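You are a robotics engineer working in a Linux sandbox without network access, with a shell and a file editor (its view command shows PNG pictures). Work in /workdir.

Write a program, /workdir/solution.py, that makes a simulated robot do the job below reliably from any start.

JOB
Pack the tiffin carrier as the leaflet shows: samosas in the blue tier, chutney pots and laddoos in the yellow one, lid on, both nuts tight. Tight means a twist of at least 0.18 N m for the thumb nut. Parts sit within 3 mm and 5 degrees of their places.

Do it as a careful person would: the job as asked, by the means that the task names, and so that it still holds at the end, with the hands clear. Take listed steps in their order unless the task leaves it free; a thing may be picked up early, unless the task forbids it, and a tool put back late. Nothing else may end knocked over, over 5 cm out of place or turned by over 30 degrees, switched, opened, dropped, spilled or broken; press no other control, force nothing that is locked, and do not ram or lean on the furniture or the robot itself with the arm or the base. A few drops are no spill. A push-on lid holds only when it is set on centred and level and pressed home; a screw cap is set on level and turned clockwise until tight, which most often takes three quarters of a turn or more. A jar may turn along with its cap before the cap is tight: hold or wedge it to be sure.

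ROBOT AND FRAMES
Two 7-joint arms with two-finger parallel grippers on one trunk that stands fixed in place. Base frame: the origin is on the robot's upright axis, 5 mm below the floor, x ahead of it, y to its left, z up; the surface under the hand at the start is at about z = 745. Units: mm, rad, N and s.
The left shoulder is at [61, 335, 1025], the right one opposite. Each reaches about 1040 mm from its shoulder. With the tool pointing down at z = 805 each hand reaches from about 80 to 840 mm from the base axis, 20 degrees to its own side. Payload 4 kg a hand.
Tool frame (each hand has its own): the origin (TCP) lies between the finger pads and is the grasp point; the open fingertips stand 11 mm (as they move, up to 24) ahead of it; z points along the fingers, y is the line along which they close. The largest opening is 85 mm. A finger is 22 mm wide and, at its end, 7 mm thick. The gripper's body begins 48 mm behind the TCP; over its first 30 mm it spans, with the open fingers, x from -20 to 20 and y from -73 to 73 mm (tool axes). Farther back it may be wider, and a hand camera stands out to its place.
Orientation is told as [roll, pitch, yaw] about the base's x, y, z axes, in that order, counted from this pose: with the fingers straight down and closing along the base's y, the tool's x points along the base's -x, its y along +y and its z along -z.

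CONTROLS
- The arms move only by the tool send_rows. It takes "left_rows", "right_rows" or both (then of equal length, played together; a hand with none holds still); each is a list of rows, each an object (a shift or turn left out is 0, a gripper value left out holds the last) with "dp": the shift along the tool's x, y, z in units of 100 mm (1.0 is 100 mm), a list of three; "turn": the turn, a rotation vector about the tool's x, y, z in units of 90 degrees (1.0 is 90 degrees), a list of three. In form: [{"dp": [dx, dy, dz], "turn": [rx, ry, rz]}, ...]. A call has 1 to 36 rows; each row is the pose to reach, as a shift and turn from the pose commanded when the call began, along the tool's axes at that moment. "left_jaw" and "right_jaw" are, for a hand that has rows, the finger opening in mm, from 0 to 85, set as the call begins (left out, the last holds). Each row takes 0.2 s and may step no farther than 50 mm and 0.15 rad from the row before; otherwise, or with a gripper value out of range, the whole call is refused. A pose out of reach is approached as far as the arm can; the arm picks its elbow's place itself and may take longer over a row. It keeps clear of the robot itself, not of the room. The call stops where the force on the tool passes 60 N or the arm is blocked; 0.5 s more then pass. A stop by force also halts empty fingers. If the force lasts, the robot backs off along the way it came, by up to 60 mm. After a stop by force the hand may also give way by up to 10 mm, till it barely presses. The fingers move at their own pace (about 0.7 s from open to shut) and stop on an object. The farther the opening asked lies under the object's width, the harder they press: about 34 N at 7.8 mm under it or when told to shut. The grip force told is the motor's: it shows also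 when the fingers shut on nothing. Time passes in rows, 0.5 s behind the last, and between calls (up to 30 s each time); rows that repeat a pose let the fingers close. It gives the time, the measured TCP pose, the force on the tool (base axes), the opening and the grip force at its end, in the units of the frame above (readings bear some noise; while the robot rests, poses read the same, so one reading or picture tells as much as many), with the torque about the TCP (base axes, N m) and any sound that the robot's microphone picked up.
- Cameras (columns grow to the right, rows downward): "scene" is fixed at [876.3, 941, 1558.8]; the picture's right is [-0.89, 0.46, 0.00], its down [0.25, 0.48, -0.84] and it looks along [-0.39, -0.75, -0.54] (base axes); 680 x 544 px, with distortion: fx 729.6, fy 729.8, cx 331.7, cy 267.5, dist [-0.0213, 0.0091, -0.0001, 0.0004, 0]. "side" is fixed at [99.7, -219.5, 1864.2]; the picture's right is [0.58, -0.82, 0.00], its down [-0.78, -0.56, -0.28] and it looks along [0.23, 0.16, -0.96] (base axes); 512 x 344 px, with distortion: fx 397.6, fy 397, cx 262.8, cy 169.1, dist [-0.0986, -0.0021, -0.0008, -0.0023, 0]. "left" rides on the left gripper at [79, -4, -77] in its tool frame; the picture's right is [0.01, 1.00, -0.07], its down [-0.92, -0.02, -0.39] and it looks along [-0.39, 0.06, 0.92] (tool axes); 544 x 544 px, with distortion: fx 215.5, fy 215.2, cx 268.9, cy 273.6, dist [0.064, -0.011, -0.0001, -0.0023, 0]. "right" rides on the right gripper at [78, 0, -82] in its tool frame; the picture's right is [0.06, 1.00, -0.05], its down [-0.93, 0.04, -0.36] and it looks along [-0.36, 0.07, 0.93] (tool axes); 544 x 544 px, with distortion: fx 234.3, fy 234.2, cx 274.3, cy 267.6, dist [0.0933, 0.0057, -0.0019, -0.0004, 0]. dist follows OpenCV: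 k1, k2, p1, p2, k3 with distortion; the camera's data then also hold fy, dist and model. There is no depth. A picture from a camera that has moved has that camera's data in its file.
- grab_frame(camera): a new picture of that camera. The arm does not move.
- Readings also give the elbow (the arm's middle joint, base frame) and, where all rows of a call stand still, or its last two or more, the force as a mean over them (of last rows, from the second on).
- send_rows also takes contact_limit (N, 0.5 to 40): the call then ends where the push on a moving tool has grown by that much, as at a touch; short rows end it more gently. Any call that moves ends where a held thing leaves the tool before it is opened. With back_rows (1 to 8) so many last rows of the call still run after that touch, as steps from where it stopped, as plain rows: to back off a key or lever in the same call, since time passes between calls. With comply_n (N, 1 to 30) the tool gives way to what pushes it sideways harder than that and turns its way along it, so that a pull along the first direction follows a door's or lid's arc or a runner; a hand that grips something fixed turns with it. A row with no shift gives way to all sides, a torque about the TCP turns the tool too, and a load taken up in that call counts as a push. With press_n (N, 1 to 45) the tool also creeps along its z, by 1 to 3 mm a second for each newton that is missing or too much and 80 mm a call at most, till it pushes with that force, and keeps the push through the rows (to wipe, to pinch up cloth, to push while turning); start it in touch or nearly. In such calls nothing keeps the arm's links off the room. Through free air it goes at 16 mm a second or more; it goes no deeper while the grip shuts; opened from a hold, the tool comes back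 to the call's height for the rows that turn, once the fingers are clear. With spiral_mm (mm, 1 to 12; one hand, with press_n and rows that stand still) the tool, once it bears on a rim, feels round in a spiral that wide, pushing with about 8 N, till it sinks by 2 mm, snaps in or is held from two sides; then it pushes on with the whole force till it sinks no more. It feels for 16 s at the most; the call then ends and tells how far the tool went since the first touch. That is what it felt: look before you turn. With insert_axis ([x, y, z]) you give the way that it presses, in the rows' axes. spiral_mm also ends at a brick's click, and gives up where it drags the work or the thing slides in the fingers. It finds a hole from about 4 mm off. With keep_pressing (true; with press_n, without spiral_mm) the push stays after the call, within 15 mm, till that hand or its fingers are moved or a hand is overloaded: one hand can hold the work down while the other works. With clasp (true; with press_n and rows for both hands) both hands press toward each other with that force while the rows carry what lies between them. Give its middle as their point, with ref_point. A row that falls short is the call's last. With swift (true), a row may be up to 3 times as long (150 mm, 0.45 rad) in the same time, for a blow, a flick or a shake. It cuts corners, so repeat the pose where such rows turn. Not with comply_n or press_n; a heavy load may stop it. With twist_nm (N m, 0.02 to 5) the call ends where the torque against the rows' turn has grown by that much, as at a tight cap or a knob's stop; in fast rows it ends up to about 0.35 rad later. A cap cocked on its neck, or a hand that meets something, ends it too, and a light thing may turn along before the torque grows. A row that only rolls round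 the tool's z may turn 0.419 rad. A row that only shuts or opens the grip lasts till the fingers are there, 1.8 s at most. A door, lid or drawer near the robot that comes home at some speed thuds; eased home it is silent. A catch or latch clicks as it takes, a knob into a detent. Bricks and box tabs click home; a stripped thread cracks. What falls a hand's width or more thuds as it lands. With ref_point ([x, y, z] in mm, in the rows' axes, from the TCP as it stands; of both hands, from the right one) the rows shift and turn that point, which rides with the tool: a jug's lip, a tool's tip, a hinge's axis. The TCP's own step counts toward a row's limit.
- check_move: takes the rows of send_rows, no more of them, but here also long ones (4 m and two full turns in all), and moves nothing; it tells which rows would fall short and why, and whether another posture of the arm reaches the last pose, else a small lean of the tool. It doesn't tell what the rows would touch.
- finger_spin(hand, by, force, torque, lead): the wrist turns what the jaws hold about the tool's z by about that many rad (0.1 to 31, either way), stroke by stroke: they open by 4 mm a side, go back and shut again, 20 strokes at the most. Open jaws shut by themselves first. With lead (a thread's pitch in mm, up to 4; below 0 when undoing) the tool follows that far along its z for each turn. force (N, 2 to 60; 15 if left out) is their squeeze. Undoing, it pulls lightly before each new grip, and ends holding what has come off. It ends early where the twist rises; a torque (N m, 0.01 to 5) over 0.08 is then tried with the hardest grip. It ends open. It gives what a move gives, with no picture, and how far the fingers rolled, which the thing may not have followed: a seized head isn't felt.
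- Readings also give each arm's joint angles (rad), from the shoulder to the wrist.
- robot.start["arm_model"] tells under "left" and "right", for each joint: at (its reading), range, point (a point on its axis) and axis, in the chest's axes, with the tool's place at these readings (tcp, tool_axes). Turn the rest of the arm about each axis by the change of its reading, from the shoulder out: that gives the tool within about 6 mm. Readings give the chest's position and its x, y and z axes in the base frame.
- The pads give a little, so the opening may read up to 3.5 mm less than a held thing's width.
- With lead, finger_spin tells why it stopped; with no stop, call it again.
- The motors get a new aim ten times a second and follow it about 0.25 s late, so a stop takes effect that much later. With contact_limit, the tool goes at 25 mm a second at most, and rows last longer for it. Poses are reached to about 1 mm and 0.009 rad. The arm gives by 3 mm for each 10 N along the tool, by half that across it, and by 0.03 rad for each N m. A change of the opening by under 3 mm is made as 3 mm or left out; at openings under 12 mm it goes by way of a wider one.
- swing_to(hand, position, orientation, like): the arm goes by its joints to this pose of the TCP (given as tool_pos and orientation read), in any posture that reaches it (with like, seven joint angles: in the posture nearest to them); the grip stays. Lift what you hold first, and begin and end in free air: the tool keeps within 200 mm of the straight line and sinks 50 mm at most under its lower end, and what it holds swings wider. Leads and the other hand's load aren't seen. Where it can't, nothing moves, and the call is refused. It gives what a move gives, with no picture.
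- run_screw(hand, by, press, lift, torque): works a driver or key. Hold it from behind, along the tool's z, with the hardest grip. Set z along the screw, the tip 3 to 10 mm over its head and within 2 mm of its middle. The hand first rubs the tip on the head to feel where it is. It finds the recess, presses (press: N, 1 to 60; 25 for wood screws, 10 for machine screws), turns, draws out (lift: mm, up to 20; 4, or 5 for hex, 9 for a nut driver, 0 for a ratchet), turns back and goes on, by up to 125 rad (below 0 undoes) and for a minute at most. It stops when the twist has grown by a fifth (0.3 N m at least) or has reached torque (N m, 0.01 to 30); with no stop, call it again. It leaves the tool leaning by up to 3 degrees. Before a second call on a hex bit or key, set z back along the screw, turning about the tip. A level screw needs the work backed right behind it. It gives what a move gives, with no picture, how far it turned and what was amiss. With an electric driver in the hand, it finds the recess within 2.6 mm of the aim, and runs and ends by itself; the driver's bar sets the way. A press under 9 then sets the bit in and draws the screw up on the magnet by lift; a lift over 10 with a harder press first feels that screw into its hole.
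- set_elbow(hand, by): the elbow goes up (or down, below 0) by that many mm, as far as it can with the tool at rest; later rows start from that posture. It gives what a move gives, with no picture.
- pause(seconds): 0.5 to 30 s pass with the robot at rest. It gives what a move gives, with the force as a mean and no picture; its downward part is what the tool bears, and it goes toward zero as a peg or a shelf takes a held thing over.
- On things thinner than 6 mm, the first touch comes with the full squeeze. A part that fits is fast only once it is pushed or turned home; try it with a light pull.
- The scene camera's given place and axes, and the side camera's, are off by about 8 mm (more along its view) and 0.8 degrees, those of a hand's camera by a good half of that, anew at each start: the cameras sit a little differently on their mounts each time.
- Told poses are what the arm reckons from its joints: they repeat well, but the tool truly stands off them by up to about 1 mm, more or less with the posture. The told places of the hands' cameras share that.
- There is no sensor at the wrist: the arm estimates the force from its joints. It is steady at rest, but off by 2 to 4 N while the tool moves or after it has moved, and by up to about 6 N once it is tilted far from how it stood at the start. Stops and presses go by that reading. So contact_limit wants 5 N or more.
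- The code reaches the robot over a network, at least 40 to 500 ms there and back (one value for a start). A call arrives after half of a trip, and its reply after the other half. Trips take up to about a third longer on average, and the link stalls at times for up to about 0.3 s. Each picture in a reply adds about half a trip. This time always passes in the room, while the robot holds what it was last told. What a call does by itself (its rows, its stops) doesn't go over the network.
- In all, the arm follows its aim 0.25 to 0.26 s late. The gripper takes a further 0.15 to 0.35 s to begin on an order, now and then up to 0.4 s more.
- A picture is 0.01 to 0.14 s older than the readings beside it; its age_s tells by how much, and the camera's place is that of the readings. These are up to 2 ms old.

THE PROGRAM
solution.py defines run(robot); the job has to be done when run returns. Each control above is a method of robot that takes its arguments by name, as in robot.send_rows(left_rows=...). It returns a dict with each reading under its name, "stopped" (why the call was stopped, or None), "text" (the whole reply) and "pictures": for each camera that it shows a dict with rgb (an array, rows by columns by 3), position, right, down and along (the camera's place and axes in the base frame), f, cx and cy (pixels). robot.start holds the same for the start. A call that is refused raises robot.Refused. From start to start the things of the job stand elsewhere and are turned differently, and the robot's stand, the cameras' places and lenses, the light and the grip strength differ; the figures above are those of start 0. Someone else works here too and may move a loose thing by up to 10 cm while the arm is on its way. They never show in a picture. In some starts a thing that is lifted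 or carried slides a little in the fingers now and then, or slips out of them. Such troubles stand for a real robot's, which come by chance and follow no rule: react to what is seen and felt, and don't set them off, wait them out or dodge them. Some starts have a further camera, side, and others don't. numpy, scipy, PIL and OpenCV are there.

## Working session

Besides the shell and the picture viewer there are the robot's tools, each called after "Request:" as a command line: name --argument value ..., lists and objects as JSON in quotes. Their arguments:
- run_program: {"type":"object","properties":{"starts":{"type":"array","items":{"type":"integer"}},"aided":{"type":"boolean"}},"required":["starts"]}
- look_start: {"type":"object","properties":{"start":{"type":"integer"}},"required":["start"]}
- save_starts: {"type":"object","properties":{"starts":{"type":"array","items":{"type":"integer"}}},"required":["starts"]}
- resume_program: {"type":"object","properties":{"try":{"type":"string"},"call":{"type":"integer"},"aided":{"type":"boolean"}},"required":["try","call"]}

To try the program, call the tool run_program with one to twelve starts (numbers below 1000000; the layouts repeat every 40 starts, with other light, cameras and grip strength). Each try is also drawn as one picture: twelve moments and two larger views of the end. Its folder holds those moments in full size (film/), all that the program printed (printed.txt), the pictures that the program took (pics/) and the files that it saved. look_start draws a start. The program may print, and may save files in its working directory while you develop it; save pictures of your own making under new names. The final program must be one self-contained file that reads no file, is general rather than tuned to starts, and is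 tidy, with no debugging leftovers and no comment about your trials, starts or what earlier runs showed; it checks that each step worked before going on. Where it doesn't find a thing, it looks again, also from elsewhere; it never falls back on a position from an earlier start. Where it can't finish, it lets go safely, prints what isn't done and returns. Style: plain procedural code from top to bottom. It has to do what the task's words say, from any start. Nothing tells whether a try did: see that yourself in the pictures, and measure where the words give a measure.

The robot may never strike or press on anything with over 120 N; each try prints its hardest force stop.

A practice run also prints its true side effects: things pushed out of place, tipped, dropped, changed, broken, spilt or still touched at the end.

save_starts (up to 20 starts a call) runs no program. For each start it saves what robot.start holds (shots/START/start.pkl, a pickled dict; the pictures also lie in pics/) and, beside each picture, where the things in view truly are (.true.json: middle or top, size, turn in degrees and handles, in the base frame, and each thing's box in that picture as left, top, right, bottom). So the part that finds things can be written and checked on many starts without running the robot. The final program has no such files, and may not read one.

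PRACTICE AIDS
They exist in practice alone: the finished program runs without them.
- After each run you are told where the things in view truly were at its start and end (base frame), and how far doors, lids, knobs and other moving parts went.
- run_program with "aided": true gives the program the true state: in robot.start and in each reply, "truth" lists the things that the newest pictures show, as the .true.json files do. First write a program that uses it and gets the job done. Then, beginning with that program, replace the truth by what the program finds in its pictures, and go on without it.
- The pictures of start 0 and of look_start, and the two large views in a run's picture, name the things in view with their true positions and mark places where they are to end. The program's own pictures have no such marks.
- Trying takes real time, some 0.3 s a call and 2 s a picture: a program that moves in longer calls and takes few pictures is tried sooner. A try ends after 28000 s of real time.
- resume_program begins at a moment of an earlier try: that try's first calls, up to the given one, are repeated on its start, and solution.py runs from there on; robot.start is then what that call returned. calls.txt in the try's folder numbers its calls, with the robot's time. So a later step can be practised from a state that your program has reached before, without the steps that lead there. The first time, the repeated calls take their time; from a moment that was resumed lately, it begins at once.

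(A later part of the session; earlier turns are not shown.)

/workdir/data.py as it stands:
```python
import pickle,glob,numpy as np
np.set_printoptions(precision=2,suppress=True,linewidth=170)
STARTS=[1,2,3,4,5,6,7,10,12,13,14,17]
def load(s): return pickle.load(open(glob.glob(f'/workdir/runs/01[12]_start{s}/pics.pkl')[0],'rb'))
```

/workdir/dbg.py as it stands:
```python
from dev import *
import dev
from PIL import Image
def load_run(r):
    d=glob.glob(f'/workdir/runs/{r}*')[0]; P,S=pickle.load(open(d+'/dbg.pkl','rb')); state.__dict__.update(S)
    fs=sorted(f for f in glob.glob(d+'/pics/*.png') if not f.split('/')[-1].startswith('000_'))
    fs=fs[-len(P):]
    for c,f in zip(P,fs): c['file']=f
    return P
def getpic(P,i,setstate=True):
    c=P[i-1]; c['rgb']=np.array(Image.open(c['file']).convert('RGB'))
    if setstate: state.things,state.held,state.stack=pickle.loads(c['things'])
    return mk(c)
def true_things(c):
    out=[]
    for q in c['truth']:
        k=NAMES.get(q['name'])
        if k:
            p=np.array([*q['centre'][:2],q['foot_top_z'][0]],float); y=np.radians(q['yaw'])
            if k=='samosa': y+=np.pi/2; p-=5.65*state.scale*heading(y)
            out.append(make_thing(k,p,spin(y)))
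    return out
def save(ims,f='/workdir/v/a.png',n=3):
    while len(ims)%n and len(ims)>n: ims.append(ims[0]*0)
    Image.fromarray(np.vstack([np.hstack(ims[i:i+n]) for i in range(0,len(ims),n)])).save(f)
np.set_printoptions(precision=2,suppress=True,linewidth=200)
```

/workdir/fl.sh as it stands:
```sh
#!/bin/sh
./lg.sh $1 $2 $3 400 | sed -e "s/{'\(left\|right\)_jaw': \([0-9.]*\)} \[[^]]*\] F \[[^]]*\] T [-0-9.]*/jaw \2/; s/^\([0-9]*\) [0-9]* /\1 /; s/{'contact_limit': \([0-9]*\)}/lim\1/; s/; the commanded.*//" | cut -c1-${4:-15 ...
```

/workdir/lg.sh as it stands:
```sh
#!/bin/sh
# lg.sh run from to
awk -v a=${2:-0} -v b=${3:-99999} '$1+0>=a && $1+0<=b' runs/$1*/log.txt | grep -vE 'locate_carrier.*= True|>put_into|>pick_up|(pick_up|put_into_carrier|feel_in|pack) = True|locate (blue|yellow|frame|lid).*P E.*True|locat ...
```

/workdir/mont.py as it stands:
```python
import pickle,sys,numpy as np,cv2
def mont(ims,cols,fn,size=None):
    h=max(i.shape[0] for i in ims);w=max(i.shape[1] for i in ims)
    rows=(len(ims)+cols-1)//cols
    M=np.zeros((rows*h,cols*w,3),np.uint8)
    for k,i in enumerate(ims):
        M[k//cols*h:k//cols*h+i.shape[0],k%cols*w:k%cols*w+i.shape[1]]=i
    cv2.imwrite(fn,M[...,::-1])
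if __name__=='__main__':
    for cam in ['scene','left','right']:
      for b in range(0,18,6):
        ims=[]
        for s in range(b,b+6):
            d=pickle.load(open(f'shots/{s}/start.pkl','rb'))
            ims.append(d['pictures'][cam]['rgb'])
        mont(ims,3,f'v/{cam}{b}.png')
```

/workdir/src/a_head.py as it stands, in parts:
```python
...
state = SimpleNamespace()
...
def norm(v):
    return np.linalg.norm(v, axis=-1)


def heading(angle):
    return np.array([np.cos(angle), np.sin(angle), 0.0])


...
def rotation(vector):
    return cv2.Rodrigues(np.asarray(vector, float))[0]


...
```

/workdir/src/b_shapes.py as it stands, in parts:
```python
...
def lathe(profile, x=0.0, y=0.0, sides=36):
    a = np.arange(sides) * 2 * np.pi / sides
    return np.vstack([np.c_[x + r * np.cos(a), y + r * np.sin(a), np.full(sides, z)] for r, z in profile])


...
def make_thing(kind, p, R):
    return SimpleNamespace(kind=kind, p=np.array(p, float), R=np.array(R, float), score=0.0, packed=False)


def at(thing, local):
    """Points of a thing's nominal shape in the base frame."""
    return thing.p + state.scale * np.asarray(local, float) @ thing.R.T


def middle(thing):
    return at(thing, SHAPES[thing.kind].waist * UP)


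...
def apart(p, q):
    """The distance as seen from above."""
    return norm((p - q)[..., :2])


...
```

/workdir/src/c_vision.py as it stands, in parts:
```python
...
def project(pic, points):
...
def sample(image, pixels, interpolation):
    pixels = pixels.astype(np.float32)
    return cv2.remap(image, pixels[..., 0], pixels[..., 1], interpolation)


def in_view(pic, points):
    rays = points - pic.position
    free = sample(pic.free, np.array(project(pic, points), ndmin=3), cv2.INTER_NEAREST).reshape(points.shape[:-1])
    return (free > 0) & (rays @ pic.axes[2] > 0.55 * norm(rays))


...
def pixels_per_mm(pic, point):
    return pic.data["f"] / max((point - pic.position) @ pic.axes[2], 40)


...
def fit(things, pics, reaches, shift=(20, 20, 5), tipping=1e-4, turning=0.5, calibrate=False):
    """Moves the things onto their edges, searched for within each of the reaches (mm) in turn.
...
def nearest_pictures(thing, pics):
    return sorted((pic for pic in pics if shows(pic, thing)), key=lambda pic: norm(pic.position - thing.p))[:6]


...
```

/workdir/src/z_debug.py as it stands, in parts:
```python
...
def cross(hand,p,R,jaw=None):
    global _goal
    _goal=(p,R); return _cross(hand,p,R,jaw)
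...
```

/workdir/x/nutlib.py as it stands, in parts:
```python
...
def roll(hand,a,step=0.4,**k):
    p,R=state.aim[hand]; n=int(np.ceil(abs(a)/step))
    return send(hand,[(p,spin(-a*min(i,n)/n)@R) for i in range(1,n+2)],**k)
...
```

```bash
cd /workdir && for s in 0 3; do ls runs/024_start$s/pics | awk -F_ '$1+0>420' | sed "s|^|runs/024_start$s/pics/|" | xargs rm; done; df -h /workdir | tail -1; python3 - <<'E'
import json,glob
for s in sorted(int(x.split('/')[-1]) for x in glob.glob('shots/*')):
    T={}
    for f in glob.glob(f'shots/{s}/pics/*.true.json'):
        d=json.load(open(f)); d=d['things'] if isinstance(d,dict) else d
        for q in d: T[(q['name'],tuple(q['centre']))]=q
    b=[q for q in T.values() if 'board' in q['name']][0]['foot_top_z'][1]
    print(s,[(q['name'][:7],q['tilt'],q['centre'][2]-b) for q in T.values() if q['tilt']>1 and 'leaflet' not in q['name']])
E
./fl.sh 024_start10 0 99999 150 | awk '/>pack nut/{f=1} f' | grep -E 'plan' | head -24
```

```text
/dev/vda        252G  3.4G   78G   5% /
0 []
1 []
2 [('laddoo', 140, 9.0)]
3 [('samosa', 30, 4.0)]
4 []
5 [('laddoo', 11, 10.0)]
6 [('chutney', 15, 13.0), ('laddoo', 139, 9.0)]
7 []
8 []
9 []
10 [('chutney', 14, 13.0)]
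11 []
12 []
13 [('chutney', 13, 11.0)]
14 []
15 []
16 []
17 [('chutney', 18, 14.0)]
18 []
19 []
207 p62 plan nut[566.9 192.3 753. ] y0.0 t0.0 s0.92 E[-0.1 0.3 0.3 0. 0. ] [2] = way(left c32 nut lean0.00 to frame[594.4 -96.9 855.8]) 
232 p68 plan nut[755.2 -210.9 752.9] y-0.0 t0.0 s0.74 E[0.2 0.1 0.3 0. 0. ] [1] = None 
232 p68 plan nut[755.2 -210.9 752.9] y-0.0 t0.0 s0.74 E[0.2 0.1 0.3 0. 0. ] [8] = way(right c36 nut lean0.20 to board[654. -151. 753.1]) 
242 p70 plan nut[754.9 -210.9 753.2] y0.0 t0.0 s0.94 E[-0.1 0.1 0.6 0. 0. ] [1] = None 
242 p70 plan nut[754.9 -210.9 753.2] y0.0 t0.0 s0.94 E[-0.1 0.1 0.6 0. 0. ] [8] = way(right c31 nut lean0.20 to board[654. -151. 753.1]) 
246 p72 plan nut[803.1 -133.2 752.9] y-0.0 t0.0 s0.96 E[0.1 0.8 0.3 0. 0. ] [1] = None 
246 p72 plan nut[803.1 -133.2 752.9] y-0.0 t0.0 s0.96 E[0.1 0.8 0.3 0. 0. ] [8] = way(right c54 nut lean0.40 to board[686. -135. 753.1]) 
264 p77 plan nut[686.9 -135.5 753.3] y89.9 t0.0 s0.97 E[-0.1 -0.5 0.7 0. 0. ] [1] = None 
264 p77 plan nut[686.9 -135.5 753.3] y89.9 t0.0 s0.97 E[-0.1 -0.5 0.7 0. 0. ] [8] = way(right c18 nut lean0.00 to board[686. -135. 753.1]) 
282 p82 plan nut[687.1 -135.3 752.1] y90.0 t0.0 s0.96 E[0.1 -0.3 -0.6 0. 0. ] [1] = None 
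282 p82 plan nut[687.1 -135.3 752.1] y90.0 t0.0 s0.96 E[0.1 -0.3 -0.6 0. 0. ] [8] = way(right c17 nut lean0.00 to board[686. -135. 753.1]) 
300 p87 plan nut[687.5 -135. 753.3] y90.1 t0.0 s0.98 E[0.5 0. 0.7 0. 0. ] [1] = None 
300 p87 plan nut[687.5 -135. 753.3] y90.1 t0.0 s0.98 E[0.5 0. 0.7 0. 0. ] [8] = way(right c18 nut lean0.00 to board[686. -135. 753.1]) 
318 p92 plan nut[687.2 -134.7 752.9] y90.2 t0.0 s0.94 E[0.2 0.3 0.2 0. 0. ] [1] = None 
318 p92 plan nut[687.2 -134.7 752.9] y90.2 t0.0 s0.94 E[0.2 0.3 0.2 0. 0. ] [8] = way(right c18 nut lean0.00 to board[686. -135. 753.1]) 
336 p97 plan nut[687.4 -134.6 752.6] y90.4 t0.0 s0.96 E[0.4 0.4 -0.1 0. 0. ] [1] = None 
336 p97 plan nut[687.4 -134.6 752.6] y90.4 t0.0 s0.96 E[0.4 0.4 -0.1 0. 0. ] [8] = way(right c18 nut lean0.00 to board[686. -135. 753.1]) 
354 p102 plan nut[687.1 -135.3 753.9] y90.5 t0.0 s0.97 E[0.1 -0.3 1.2 0. 0. ] [1] = None 
354 p102 plan nut[687.1 -135.3 753.9] y90.5 t0.0 s0.97 E[0.1 -0.3 1.2 0. 0. ] [8] = way(right c18 nut lean0.00 to board[686. -135. 753.1]) 
372 p107 plan nut[687.1 -135.2 753.5] y90.6 t0.0 s0.98 E[0.1 -0.2 0.8 0. 0. ] [1] = None 
372 p107 plan nut[687.1 -135.2 753.5] y90.6 t0.0 s0.98 E[0.1 -0.2 0.8 0. 0. ] [8] = way(right c17 nut lean0.00 to board[686. -135. 753.1]) 
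390 p112 plan nut[687.1 -135. 753.5] y90.7 t0.0 s0.98 E[0.1 -0. 0.9 0. 0. ] [1] = None 
390 p112 plan nut[687.1 -135. 753.5] y90.7 t0.0 s0.98 E[0.1 -0. 0.9 0. 0. ] [8] = way(right c18 nut lean0.00 to board[686. -135. 753.1]) 
408 p117 plan nut[686.4 -134.9 753.6] y90.6 t0.0 s0.98 E[0.4 0.1 0.9 0. 0. ] [1] = None 
```

```bash
cd /workdir && cat dev.py | head -40; python3 - <<'E'
import sys
sys.path.insert(0,'.')
from dbg import *
P=load_run('024_start2')
ims=[]
L=[t for t in state.things if t.kind=='laddoo']
print([(t.p,t.score) for t in L],state.board)
for t in L:
    pics=[getpic(P,i,False) for i in range(1,10)]
    for pic in nearest_pictures(t,pics)[:5]:
        u,v=project(pic,middle(t)).astype(int); r=int(24*pixels_per_mm(pic,t.p))
        im=np.pad(pic.data['rgb'],((80,80),(80,80),(0,0)))[v+80-r:v+80+r,u+80-r:u+80+r]
        ims.append(cv2.resize(im,(220,220),interpolation=cv2.INTER_CUBIC))
save(ims,n=5)
E
```

```text
from data import *
import time,sys
from mont import mont
for f in sorted(glob.glob('/workdir/src/[a-y]_*.py')): exec(compile(open(f).read(),f,'exec'))
NAMES={'tiffin frame':'frame','blue tier':'blue','yellow tier':'yellow','samosa':'samosa','chutney pot':'pot','laddoo':'laddoo','tiffin lid':'lid','thumb nut':'nut'}
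def reset():
    state.__dict__.update(white={},correction={h:np.zeros((4,3)) for h in HANDS},scale=1.02,board=750.,things=[],held=None)
def mk(c):
    p=make_picture(c['hand'],c,c['tool'],c['jaw']); p.name=c.get('name'); return p
def err(t,T):
    H={'frame':105.6,'lid':39}.get(t.kind,SHAPES[t.kind].height)
    c=at(t,[5.6 if t.kind=='samosa' else 0,0,H/2]); best=None
    for q in T:
        if NAMES.get(q['name'])!=t.kind: continue
        cc=np.array(q['centre'],float); y=np.radians(q['yaw']); c=at(t,[0,0,H/2])
        if t.kind=='samosa': y+=np.pi/2; cc-=5.65*state.scale*heading(y)
        per=SHAPES[t.kind].period
        e=np.r_[c-cc,np.degrees(wrap(bearing(t.R[:,0])-y,per)) if per else 0,np.degrees(tilt(t)),q['tilt']]
        if best is None or norm(e[:3])<norm(best[:3]): best=e
    return best if best is not None else np.full(6,999.)
def draw(pic,things,z=1,crop=None,reach=1.5):
    im=pic.data['rgb'].copy(); im[pic.free==0]=im[pic.free==0]//2+np.uint8([40,0,0])
    im=cv2.resize(im,None,fx=z,fy=z,interpolation=cv2.INTER_CUBIC)
    for t in things:
        P,n,k,o,f=find_edges(t,pic,reach)
        for (u,v),ff,oo in zip((project(pic,P)+.5)*z-.5,f,o):
            cv2.circle(im,(int(round(u)),int(round(v))),0 if z<2 else 1,(0,255,0) if ff and abs(oo)<.8 else (255,0,255),-1)
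    if crop:
        u,v=(project(pic,middle(things[0]))+.5)*z; im=cv2.getRectSubPix(im,(crop,crop),(float(int(u))+.5,float(int(v))+.5))
    return im
[(array([597.19,  58.37, 741.14]), np.float64(0.9258981474856366)), (array([450.17, 315.81, 736.77]), np.float64(0.8893816143757827))] 740.7594170951754
```

View /workdir/v/a.png

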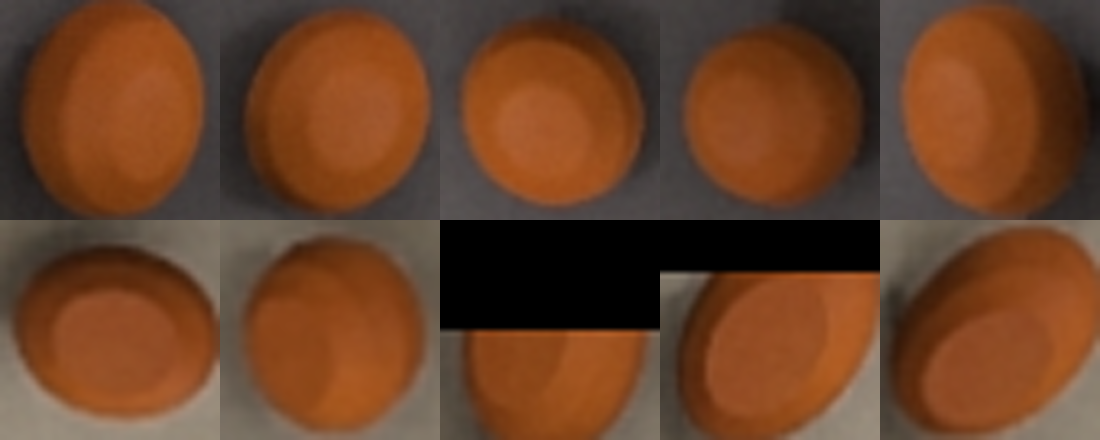

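```bash
cd /workdir && ls -d runs/*/dbg.pkl | cut -d/ -f2 | tr '\n' ' '; cat > lie.py <<'E'
import sys
sys.path.insert(0,'.')
from dbg import *
PROFILE=[(0,0),(10, 0), (14.9, 4.4), (17.6, 13.6), (16, 22), (9, 29.3), (1, 30.8)]
def facets(profile):
    pts,nrm=[],[]
    for a,b in zip(np.array(profile[:-1],float),np.array(profile[1:],float)):
        n=np.array([b[1]-a[1],a[0]-b[0]])/norm(b-a)
        for s in (0.1,0.3,0.5,0.7,0.9):
            q=a+s*(b-a); k=int(4+q[0]*norm(b-a)/5)
            pts.append(lathe([q],sides=k)); nrm.append(lathe([n],sides=k))
    return np.vstack(pts),np.vstack(nrm)
F=facets(PROFILE)
def misfit(t,pics,F=F):
    pts,nrm=at(t,F[0]),F[1]@t.R.T; tot=[]
    for pic in pics:
        ray=pic.position-pts
        seen=((nrm*ray).sum(1)>0.25*norm(ray))&(norm(np.cross(pts-middle(t),ray))<14.5*norm(ray))&in_view(pic,pts)
        if seen.sum()<40: continue
        v=sample(pic.image,project(pic,pts[seen])[None],cv2.INTER_LINEAR)[0]
        n=nrm[seen]; A=np.c_[n,n*n,n*np.roll(n,1,1)]
        r=v-A@np.linalg.lstsq(A,v,rcond=None)[0]
        tot.append(np.log(r.var(0).sum()/v.var(0).sum()))
    return np.mean(tot)
TILTS=(0,41,74,101,139,170)
def lie(t,pics):
    out=[]
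    for a in np.radians(TILTS):
        G=[]
        for b in np.linspace(0,2*np.pi,int(1+40*np.sin(a)),endpoint=False):
            g=make_thing('laddoo',t.p,rotation(a*heading(b))); g.p+=middle(t)-middle(g); G.append(g)
        g=min(G,key=lambda g:misfit(g,pics)); fit([g],pics,(2,1.5,1)); out.append((misfit(g,pics),g))
    return out
if __name__=='__main__':
  for r in sys.argv[1:]:
    P=load_run(r); allp=[getpic(P,i,False) for i in range(1,19)]
    things=pickle.loads(P[min(18,len(P)-1)]['things'])[0] if len(P)>18 else state.things
    state.things=things; state.held=None
    for t in things:
        if t.kind!='laddoo': continue
        q=min([q for c in P[:18] for q in c['truth'] if q['name']=='laddoo'],key=lambda q:apart(np.array(q['centre']),t.p))
        o=lie(t,nearest_pictures(t,allp)[:4])
        print(r,q['tilt'],'%.1f'%(t.p[2]-state.board),np.array([m for m,g in o]),TILTS[np.argmin([m for m,g in o])])
E
time python3 lie.py 024_start2 024_start5 024_start8 024_start10 024_start13 019_start1 019_start7 019_start9 015_start4 014_start0
```

```text
013_start0 013_start1 014_start0 014_start1 014_start4 015_start1 015_start4 015_start7 015_start9 016_start1 016_start9 017_start1 017_start9 018_start0 018_start12 018_start41 018_start7 018_start9 019_start1 019_start7 019_start9 020_start1 021_start1 022_start1 023_start1 024_start10 024_start13 024_start2 024_start5 024_start8 024_start2 0 0.4 [-2.04 -2.2  -2.32 -2.36 -1.82 -2.14] 101
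024_start2 140 -4.0 [-1.77 -2.25 -2.52 -2.29 -2.48 -1.6 ] 74
024_start5 0 -8.4 [-1.89 -2.41 -2.8  -2.68 -1.95 -1.98] 74
024_start5 11 -6.0 [-1.95 -2.88 -3.41 -3.36 -2.59 -2.36] 74
024_start8 0 -0.1 [-2.18 -2.19 -2.28 -2.34 -1.73 -1.99] 101
024_start8 0 0.1 [-2.23 -2.15 -2.49 -2.51 -2.13 -2.04] 101
024_start10 0 -0.1 [-2.34 -2.31 -2.4  -2.51 -1.94 -2.14] 101
024_start10 0 0.0 [-2.67 -2.6  -3.18 -3.24 -2.37 -2.33] 101
024_start13 0 0.0 [-2.39 -2.3  -2.68 -2.53 -2.14 -1.97] 74
024_start13 0 -0.2 [-1.85 -1.84 -2.21 -2.26 -1.47 -1.64] 101
019_start1 0 -0.1 [-2.15 -2.21 -2.34 -2.24 -1.77 -1.97] 74
019_start1 0 -8.4 [-2.09 -2.35 -2.85 -2.8  -2.02 -2.19] 74
019_start7 0 -0.0 [-2.28 -2.32 -2.65 -2.43 -2.17 -1.9 ] 74
019_start7 0 -0.3 [-2.12 -2.04 -2.35 -2.16 -1.72 -1.71] 74
019_start9 0 -0.1 [-2.14 -2.13 -2.66 -2.44 -2.25 -2.12] 74
019_start9 0 0.5 [-2.23 -2.36 -2.38 -2.47 -2.16 -1.98] 101
015_start4 0 -0.4 [-1.65 -1.94 -2.17 -2.09 -1.74 -1.84] 74
015_start4 0 -8.1 [-2.41 -2.62 -2.87 -2.74 -2.07 -2.09] 74
014_start0 0 -7.9 [-2.35 -2.56 -2.64 -2.36 -1.92 -1.87] 74
014_start0 0 -0.1 [-2.55 -2.45 -2.7  -2.49 -2.12 -2.24] 74
real	0m8.477s
user	0m7.995s
sys	0m0.167s
```

```bash
cd /workdir && ls && wc -l src/*.py && cat src/g_nuts.py && cat src/z_debug.py && cat mk.sh ed.py
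```

```text
__pycache__
cal0.npy
cam.py
collect.py
data.py
dbg.py
dev.py
ed.py
fl.sh
lg.sh
lib1.py
lie.py
mk.sh
mont.py
nl.sh
old
pics
plane.pkl
runs
shots
sim.py
solution.py
src
start0
t1.py
t2.py
t3.py
tr.py
v
x
   68 src/a_head.py
  136 src/b_shapes.py
  334 src/c_vision.py
  280 src/d_motion.py
  208 src/e_plan.py
  394 src/f_job.py
  109 src/g_nuts.py
   95 src/z_debug.py
 1624 total


# ---------------------------------------------------------------- tightening the nuts

THREAD_PITCH = 1.0
TIGHT_TWIST = 0.33


def nut_hold(nut, R):
    """The TCP's place with the fingertips round a nut on its rod, a little above the lid."""
    tip = np.r_[nut.p[:2], middle(the("lid"))[2] + 5]
    slant = norm(lean_of(-R[:, 2]))
    return tip + 6 * np.tan(slant) * heading(bearing(R[:, 2])) - R[:, 2] * fingertip(GRIP["nut"][0])


def steadying_axes(hand, nut):
    """The axes of a hand that holds one nut and leans away, so that the other hand can turn freely; or None."""
    outward = bearing(nut.p - the("lid").p)
    options = [rotation(lean * heading(outward + swing + np.pi / 2)) @ tool_axes(outward + swing + flip)
               for swing in (0, -0.35, 0.35) for lean, flip in ((0.45, np.pi), (0.6, np.pi), (0.8, 0))]
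    options = [R for R in options if within_reach(hand, nut_hold(nut, R), R)]
    return options[state.setbacks % len(options)] if options else None


def take_nut(hand, nut, R):
    """Grips a nut on its rod while the other hand stays where it is. Tells whether it is held."""
    p = nut_hold(nut, R) - state.correction[hand][2]
    state.resting.discard(hand)
    if not cross(hand, p - 40 * R[:, 2], R, 40):
        return False
    settle(hand, p - 24 * R[:, 2], R)
    if move_by(hand, 24 * R[:, 2], step=3, contact_limit=6):
        return False
    return close_on(hand, SimpleNamespace(name="nut", width=GRIP["nut"][0] * state.scale))


def leave_nut(hand):
    if hand not in state.resting:
        set_jaw(hand, 40)
        move_by(hand, -40 * state.aim[hand][1][:, 2], step=8)


def spin_nut(hand, angle):
    """Turns the nut in the fingers on by up to this angle. Gives how far they turned and whether the twist was reached."""
    p = state.aim[hand][0]
    state.reading = state.robot.finger_spin(hand=hand, by=float(angle), force=25, torque=TIGHT_TWIST, lead=THREAD_PITCH)
    rolled, reached = state.reading["fingers rolled"], "torque asked" in state.reading["text"]
    state.aim[hand] = measured(hand)
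    move(hand, p, tool_axes(yaw_and_lean(state.aim[hand][1])[0]), jaw=38)
    return rolled, reached


def work_on_nut(hand, nuts, goal):
    """Turns a hand's nut till it has made goal turns or is tight. Tells whether both hands got their hold."""
    helper, nut = OTHER[hand], nuts[hand]
    R = steadying_axes(helper, nuts[helper])
    held = R is not None and take_nut(helper, nuts[helper], R) and take_nut(hand, nut, wound(hand, nut.p, 3.0))
    while held and nut.proofs < 3 and nut.turns < goal - 0.05:
        rolled, reached = spin_nut(hand, 0.8 if nut.proofs else 2 * np.pi * min(goal - nut.turns, 2))
        nut.turns += rolled / (2 * np.pi)
        nut.proofs = nut.proofs + 1 if reached else 0
        held = reached or not state.reading["stopped"]
    leave_nut(hand)
    leave_nut(helper)
    return held


def look_at_nuts(hand, nuts):
    """Finds the carrier and both nuts on it. Tells whether they were seen."""
    lid = the("lid")
    views = [tool_axes(bearing(lid.R[:, 0]) + side * np.pi / 2) for side in (-1, 1)]
    pics = look_at_carrier(hand, min(views, key=lambda R: abs(winding(hand, lid.p, R) - 3)))
    return all([locate(nut, pics) for nut in nuts.values()])


def tighten_nuts():
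    """Runs the nuts down by turns, since one alone would lever the lid up, and tightens them."""
    nuts = dict(zip(HANDS, sorted((t for t in state.things if t.kind == "nut"), key=lambda t: -t.p[1])))
    for nut in nuts.values():
        nut.turns, nut.proofs = 0.0, 0
    state.setbacks = 0
    for _ in range(14):
        hand = min(HANDS, key=lambda h: (nuts[h].proofs >= 3, nuts[h].turns))
        seen = look_at_nuts(OTHER[hand], nuts)
        if nuts[hand].proofs >= 3:
            return True
        other = nuts[OTHER[hand]]
        goal = nuts[hand].turns + 2 if other.proofs >= 3 else max(5.0, other.turns + 0.9)
        state.setbacks = 0 if seen and work_on_nut(hand, nuts, goal) else state.setbacks + 1
    return False


def run(robot):
    state.__dict__.clear()
    state.__dict__.update(robot=robot, reading=robot.start, resting=set(), white={}, scale=1.02, board=750.0,
                          correction={hand: np.zeros((4, 3)) for hand in HANDS}, things=[], stack=[], held=None,
                          setbacks=0, carrier_lost=False, random=np.random.default_rng(0))
    state.aim = {hand: measured(hand) for hand in HANDS}
    first_look()
    state.back = max(t.p[0] for t in state.things) + 45
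    if set_up_frame():
        for kind in ("blue", "samosa", "yellow", "pot", "laddoo", "lid", "nut"):
            if not pack(kind):
                print("not done", kind)
                break
        else:
            tighten_nuts()
    for hand in HANDS:
        park(hand)


import pickle, time, traceback
_LOG=[]; _PICS=[]; _T={'truth':[]}; _N={}
np.set_printoptions(precision=1,suppress=True,linewidth=200)
_NAMES={'tiffin frame':'frame','blue tier':'blue','yellow tier':'yellow','samosa':'samosa','chutney pot':'pot','laddoo':'laddoo','tiffin lid':'lid','thumb nut':'nut'}
def _log(*a): _LOG.append('%d %.0f p%d %s'%(_N.get('calls',0),state.reading['clock'],len(_PICS),'  '*_N.get('depth',0))+' '.join(str(x) for x in a))
def _err(t):
    H={'frame':105.6,'lid':39}.get(t.kind,SHAPES[t.kind].height); best=None
    for q in _T['truth']:
        if _NAMES.get(q['name'])!=t.kind: continue
        cc=np.array(q['centre'],float); y=np.radians(q['yaw']); c=at(t,[0,0,H/2])
        if t.kind=='samosa': y+=np.pi/2; cc-=5.65*state.scale*heading(y)
        per=SHAPES[t.kind].period
        e=np.r_[c-cc,np.degrees(wrap(bearing(t.R[:,0])-y,per)) if per else 0,q['tilt']]
        if best is None or norm(e[:3])<norm(best[:3]): best=e
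    return '' if best is None else ' E%s'%best
def _d(t):
    if isinstance(t,SimpleNamespace):
        if hasattr(t,'kind'): return '%s%s y%.1f t%.1f s%.2f%s'%(t.kind,t.p,np.degrees(bearing(t.R[:,0])),np.degrees(tilt(t)),t.score,'P' if t.packed else '')+_err(t)
        if hasattr(t,'grip'): return 'way(%s c%.0f %s lean%.2f to %s%s)'%(t.hand,t.cost,t.grip.name,norm(lean_of(-t.grip.R[:,2])),t.place.anchor.kind,at(t.place.anchor,t.place.local))
        return ''
    if isinstance(t,list): return '[%d]'%len(t)
    if isinstance(t,np.ndarray): return str(t) if t.shape==(3,) else ''
    return str(t)[:70]
def _wrap(name,enter=False,extra=None):
    if name not in globals(): return
    f=globals()[name]
    def g(*a,**k):
        if enter: _log('>'+name,*map(_d,a))
        if name in ('pack','tighten_nuts'):
            pickle.dump({k:v for k,v in vars(state).items() if k!='robot'},open('state_%d.pkl'%_N.get('calls',0),'wb'))
        _N['depth']=_N.get('depth',0)+1
        try: r=f(*a,**k)
        finally: _N['depth']-=1
        key=name+('' if r is None or (len(r) if isinstance(r,list) else r) else '!'); _N[key]=_N.get(key,0)+1
        _log(name,*([] if enter else map(_d,a)),'=',_d(r),extra(*a,**k) if extra else ''); return r
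    globals()[name]=g
for _n in ('pack','nudge','pick_up','set_down','put_into_carrier','feel_in','search','tighten','tighten_nuts'): _wrap(_n,True)
for _n in ('locate','plan','forget','unwind','look_round','measure_lie'): _wrap(_n)
_wrap('locate_carrier',extra=lambda p:_d(state.stack[0]))
_wrap('inspect',extra=lambda h,k:' '.join('%s%s'%(min(((t.p-at(q.anchor,q.local))@spin(bearing(q.anchor.R@q.local)) for q in places_for(k)),key=norm),'P' if t.packed else '-') for t in state.things if t.kind==k and apart(t.p,the('frame').p)<100)+_rel())
_wrap('fit_in_hand',extra=lambda h,p:'%s in%s'%(_d(state.held),state.in_hand[0]))
_wrap('close_gently',extra=lambda h,w,s:'%.2f %.1f'%(w-_T['jaw'],squeeze(h)))
_wrap('settle',extra=lambda h,p,R,l=0:'e%s %s'%(measured(h)[0]-p,rotation_vector(measured(h)[1]@R.T)*1e3))
_wrap('first_look',extra=lambda:'scale %.3f board %.1f\n'%(state.scale,state.board)+'\n'.join(map(_d,state.things)))
def _tr(*a):
    tr=_T['truth']; f=[q for q in tr if 'frame' in q['name']]
    if not f: return ''
    f=f[0]; Rf=spin(np.radians(f['yaw']))
    return 'TRUE %s y%s nuts%s %s'%(f['centre'][:2],f['yaw'],[(q['centre'][2],(q['yaw']-f['yaw'])%360) for q in sorted(tr,key=lambda q:-q['centre'][1]) if 'nut' in q['name'] and 'thumb' in q['name']],[q['foot_top_z'] for q in tr if q['name'] in ('yellow tier','tiffin lid')])
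def _spun(h,a):
    if 'truth' in state.robot.start: state.robot.grab_frame(camera=h)
    return _tr()
_wrap('spin_nut',extra=_spun); _wrap('work_on_nut'); _wrap('take_nut',extra=lambda h,n,R:'%.1f %.1f'%(opening(h),squeeze(h)))
_wrap('look_at_nuts',extra=lambda h,n:'gaps%s turns%s '%(np.array([t.p[2]-middle(the('lid'))[2] for t in n.values()]),np.array([t.turns for t in n.values()]))+_tr())
_let_go=let_go
def let_go(hand,grip):
    t=state.held; p,R=measured(hand); _T['rel']=(t,p+R@state.in_hand[0],R*[1,-np.sign(state.in_hand[0][1]),1]); _let_go(hand,grip)
def _rel():
    if 'rel' not in _T: return ''
    t,p,R=_T.pop('rel'); g=min((at(q.anchor,q.local) for q in places_for(t.kind)),key=lambda g:norm(g-p))
    return ' REL aim%s fall%s'%((p-g)@R,(t.p-p)@R)
_cross=cross
def cross(hand,p,R,jaw=None):
    global _goal
    _goal=(p,R); return _cross(hand,p,R,jaw)
_arrived=arrived
def arrived(hand,p,R):
    r=_arrived(hand,p,R)
    if not r: _log('SHORT',hand,p,measured(hand)[0],rotation_vector(measured(hand)[1]@R.T)*1e3,state.reading[hand+'_joint angles'],reachable(hand,p,R),'%.2f'%winding(hand,p,R))
    return r
class _Robot:
    def __init__(s,r): s.r=r; s.start=r.start; s.Refused=r.Refused
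    def __getattr__(s,n):
        def f(**k):
            r=getattr(s.r,n)(**k); _N['calls']=_N.get('calls',0)+1
            if n=='grab_frame':
                h=k['camera']; _T['truth']=r.get('truth',[]); c={a:b for a,b in r['pictures'][h].items() if a!='rgb'}
                c.update(tool=measured(h),jaw=opening(h),hand=h,truth=_T['truth'],call=_N['calls'],things=pickle.dumps((state.things,state.held,state.stack))); _PICS.append(c)
            elif n!='check_move':
                h=k.get('hand') or ('left' if 'left_rows' in k else 'right'); o={a:(round(b,1) if isinstance(b,float) and b>1 else b) for a,b in k.items() if not a.endswith('rows')}
                _T['jaw']=k.get(h+'_jaw',_T.get('jaw')); tail=r['text'].split(']]')[-1].strip()
                if tail or r['stopped'] or (o and (len(k.get(h+'_rows',[]))<=4 or list(o)!=[h+'_jaw'])):
                    _log('.',h[0],o,r[h+'_tool_pos'],'F',r[h+'_wrist_force'],'T',r[h+'_torque'][2],'w',r[h+'_grip_width'],r[h+'_finger_force'],(tail or r['stopped'] or '')[:150].replace('\n',' '))
            return r
        return f
_run=run
def run(robot):
    t0=time.process_time()
    try: _run(_Robot(robot))
    except Exception: _LOG.append(traceback.format_exc()); print(traceback.format_exc()[-500:])
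    open('log.txt','w').write('\n'.join(_LOG)+'\n')
    pickle.dump((_PICS,{k:v for k,v in vars(state).items() if k!='robot'}),open('dbg.pkl','wb'))
    print('cpu %.0f'%(time.process_time()-t0),{k:v for k,v in _N.items() if '!' in k or k in('settle','search','unwind','set_down','look_round')})
#!/bin/sh
cd /workdir
if [ "$1" = final ]; then cat src/[a-y]_*.py > solution.py; else cat src/[a-y]_*.py $1 src/z_debug.py > solution.py; fi
python3 -m py_compile solution.py
def sub(f,a,b,n=1):
    f='/workdir/src/'+f+'.py'
    s=open(f).read(); assert a in s,a; open(f,'w').write(s.replace(a,b) if n==0 else s.replace(a,b,n))
def func(f,name,text):
    import re
    f='/workdir/src/'+f+'.py'; s=open(f).read()
    m=re.search(r'^def '+name+r'\(.*?(?=^\n\n\S|\Z)',s,re.S|re.M); assert m,name
    text=text.strip('\n')
    open(f,'w').write(s[:m.start()]+text+'\n'+s[m.end():] if text else s[:m.start()-2]+s[m.end():])
```

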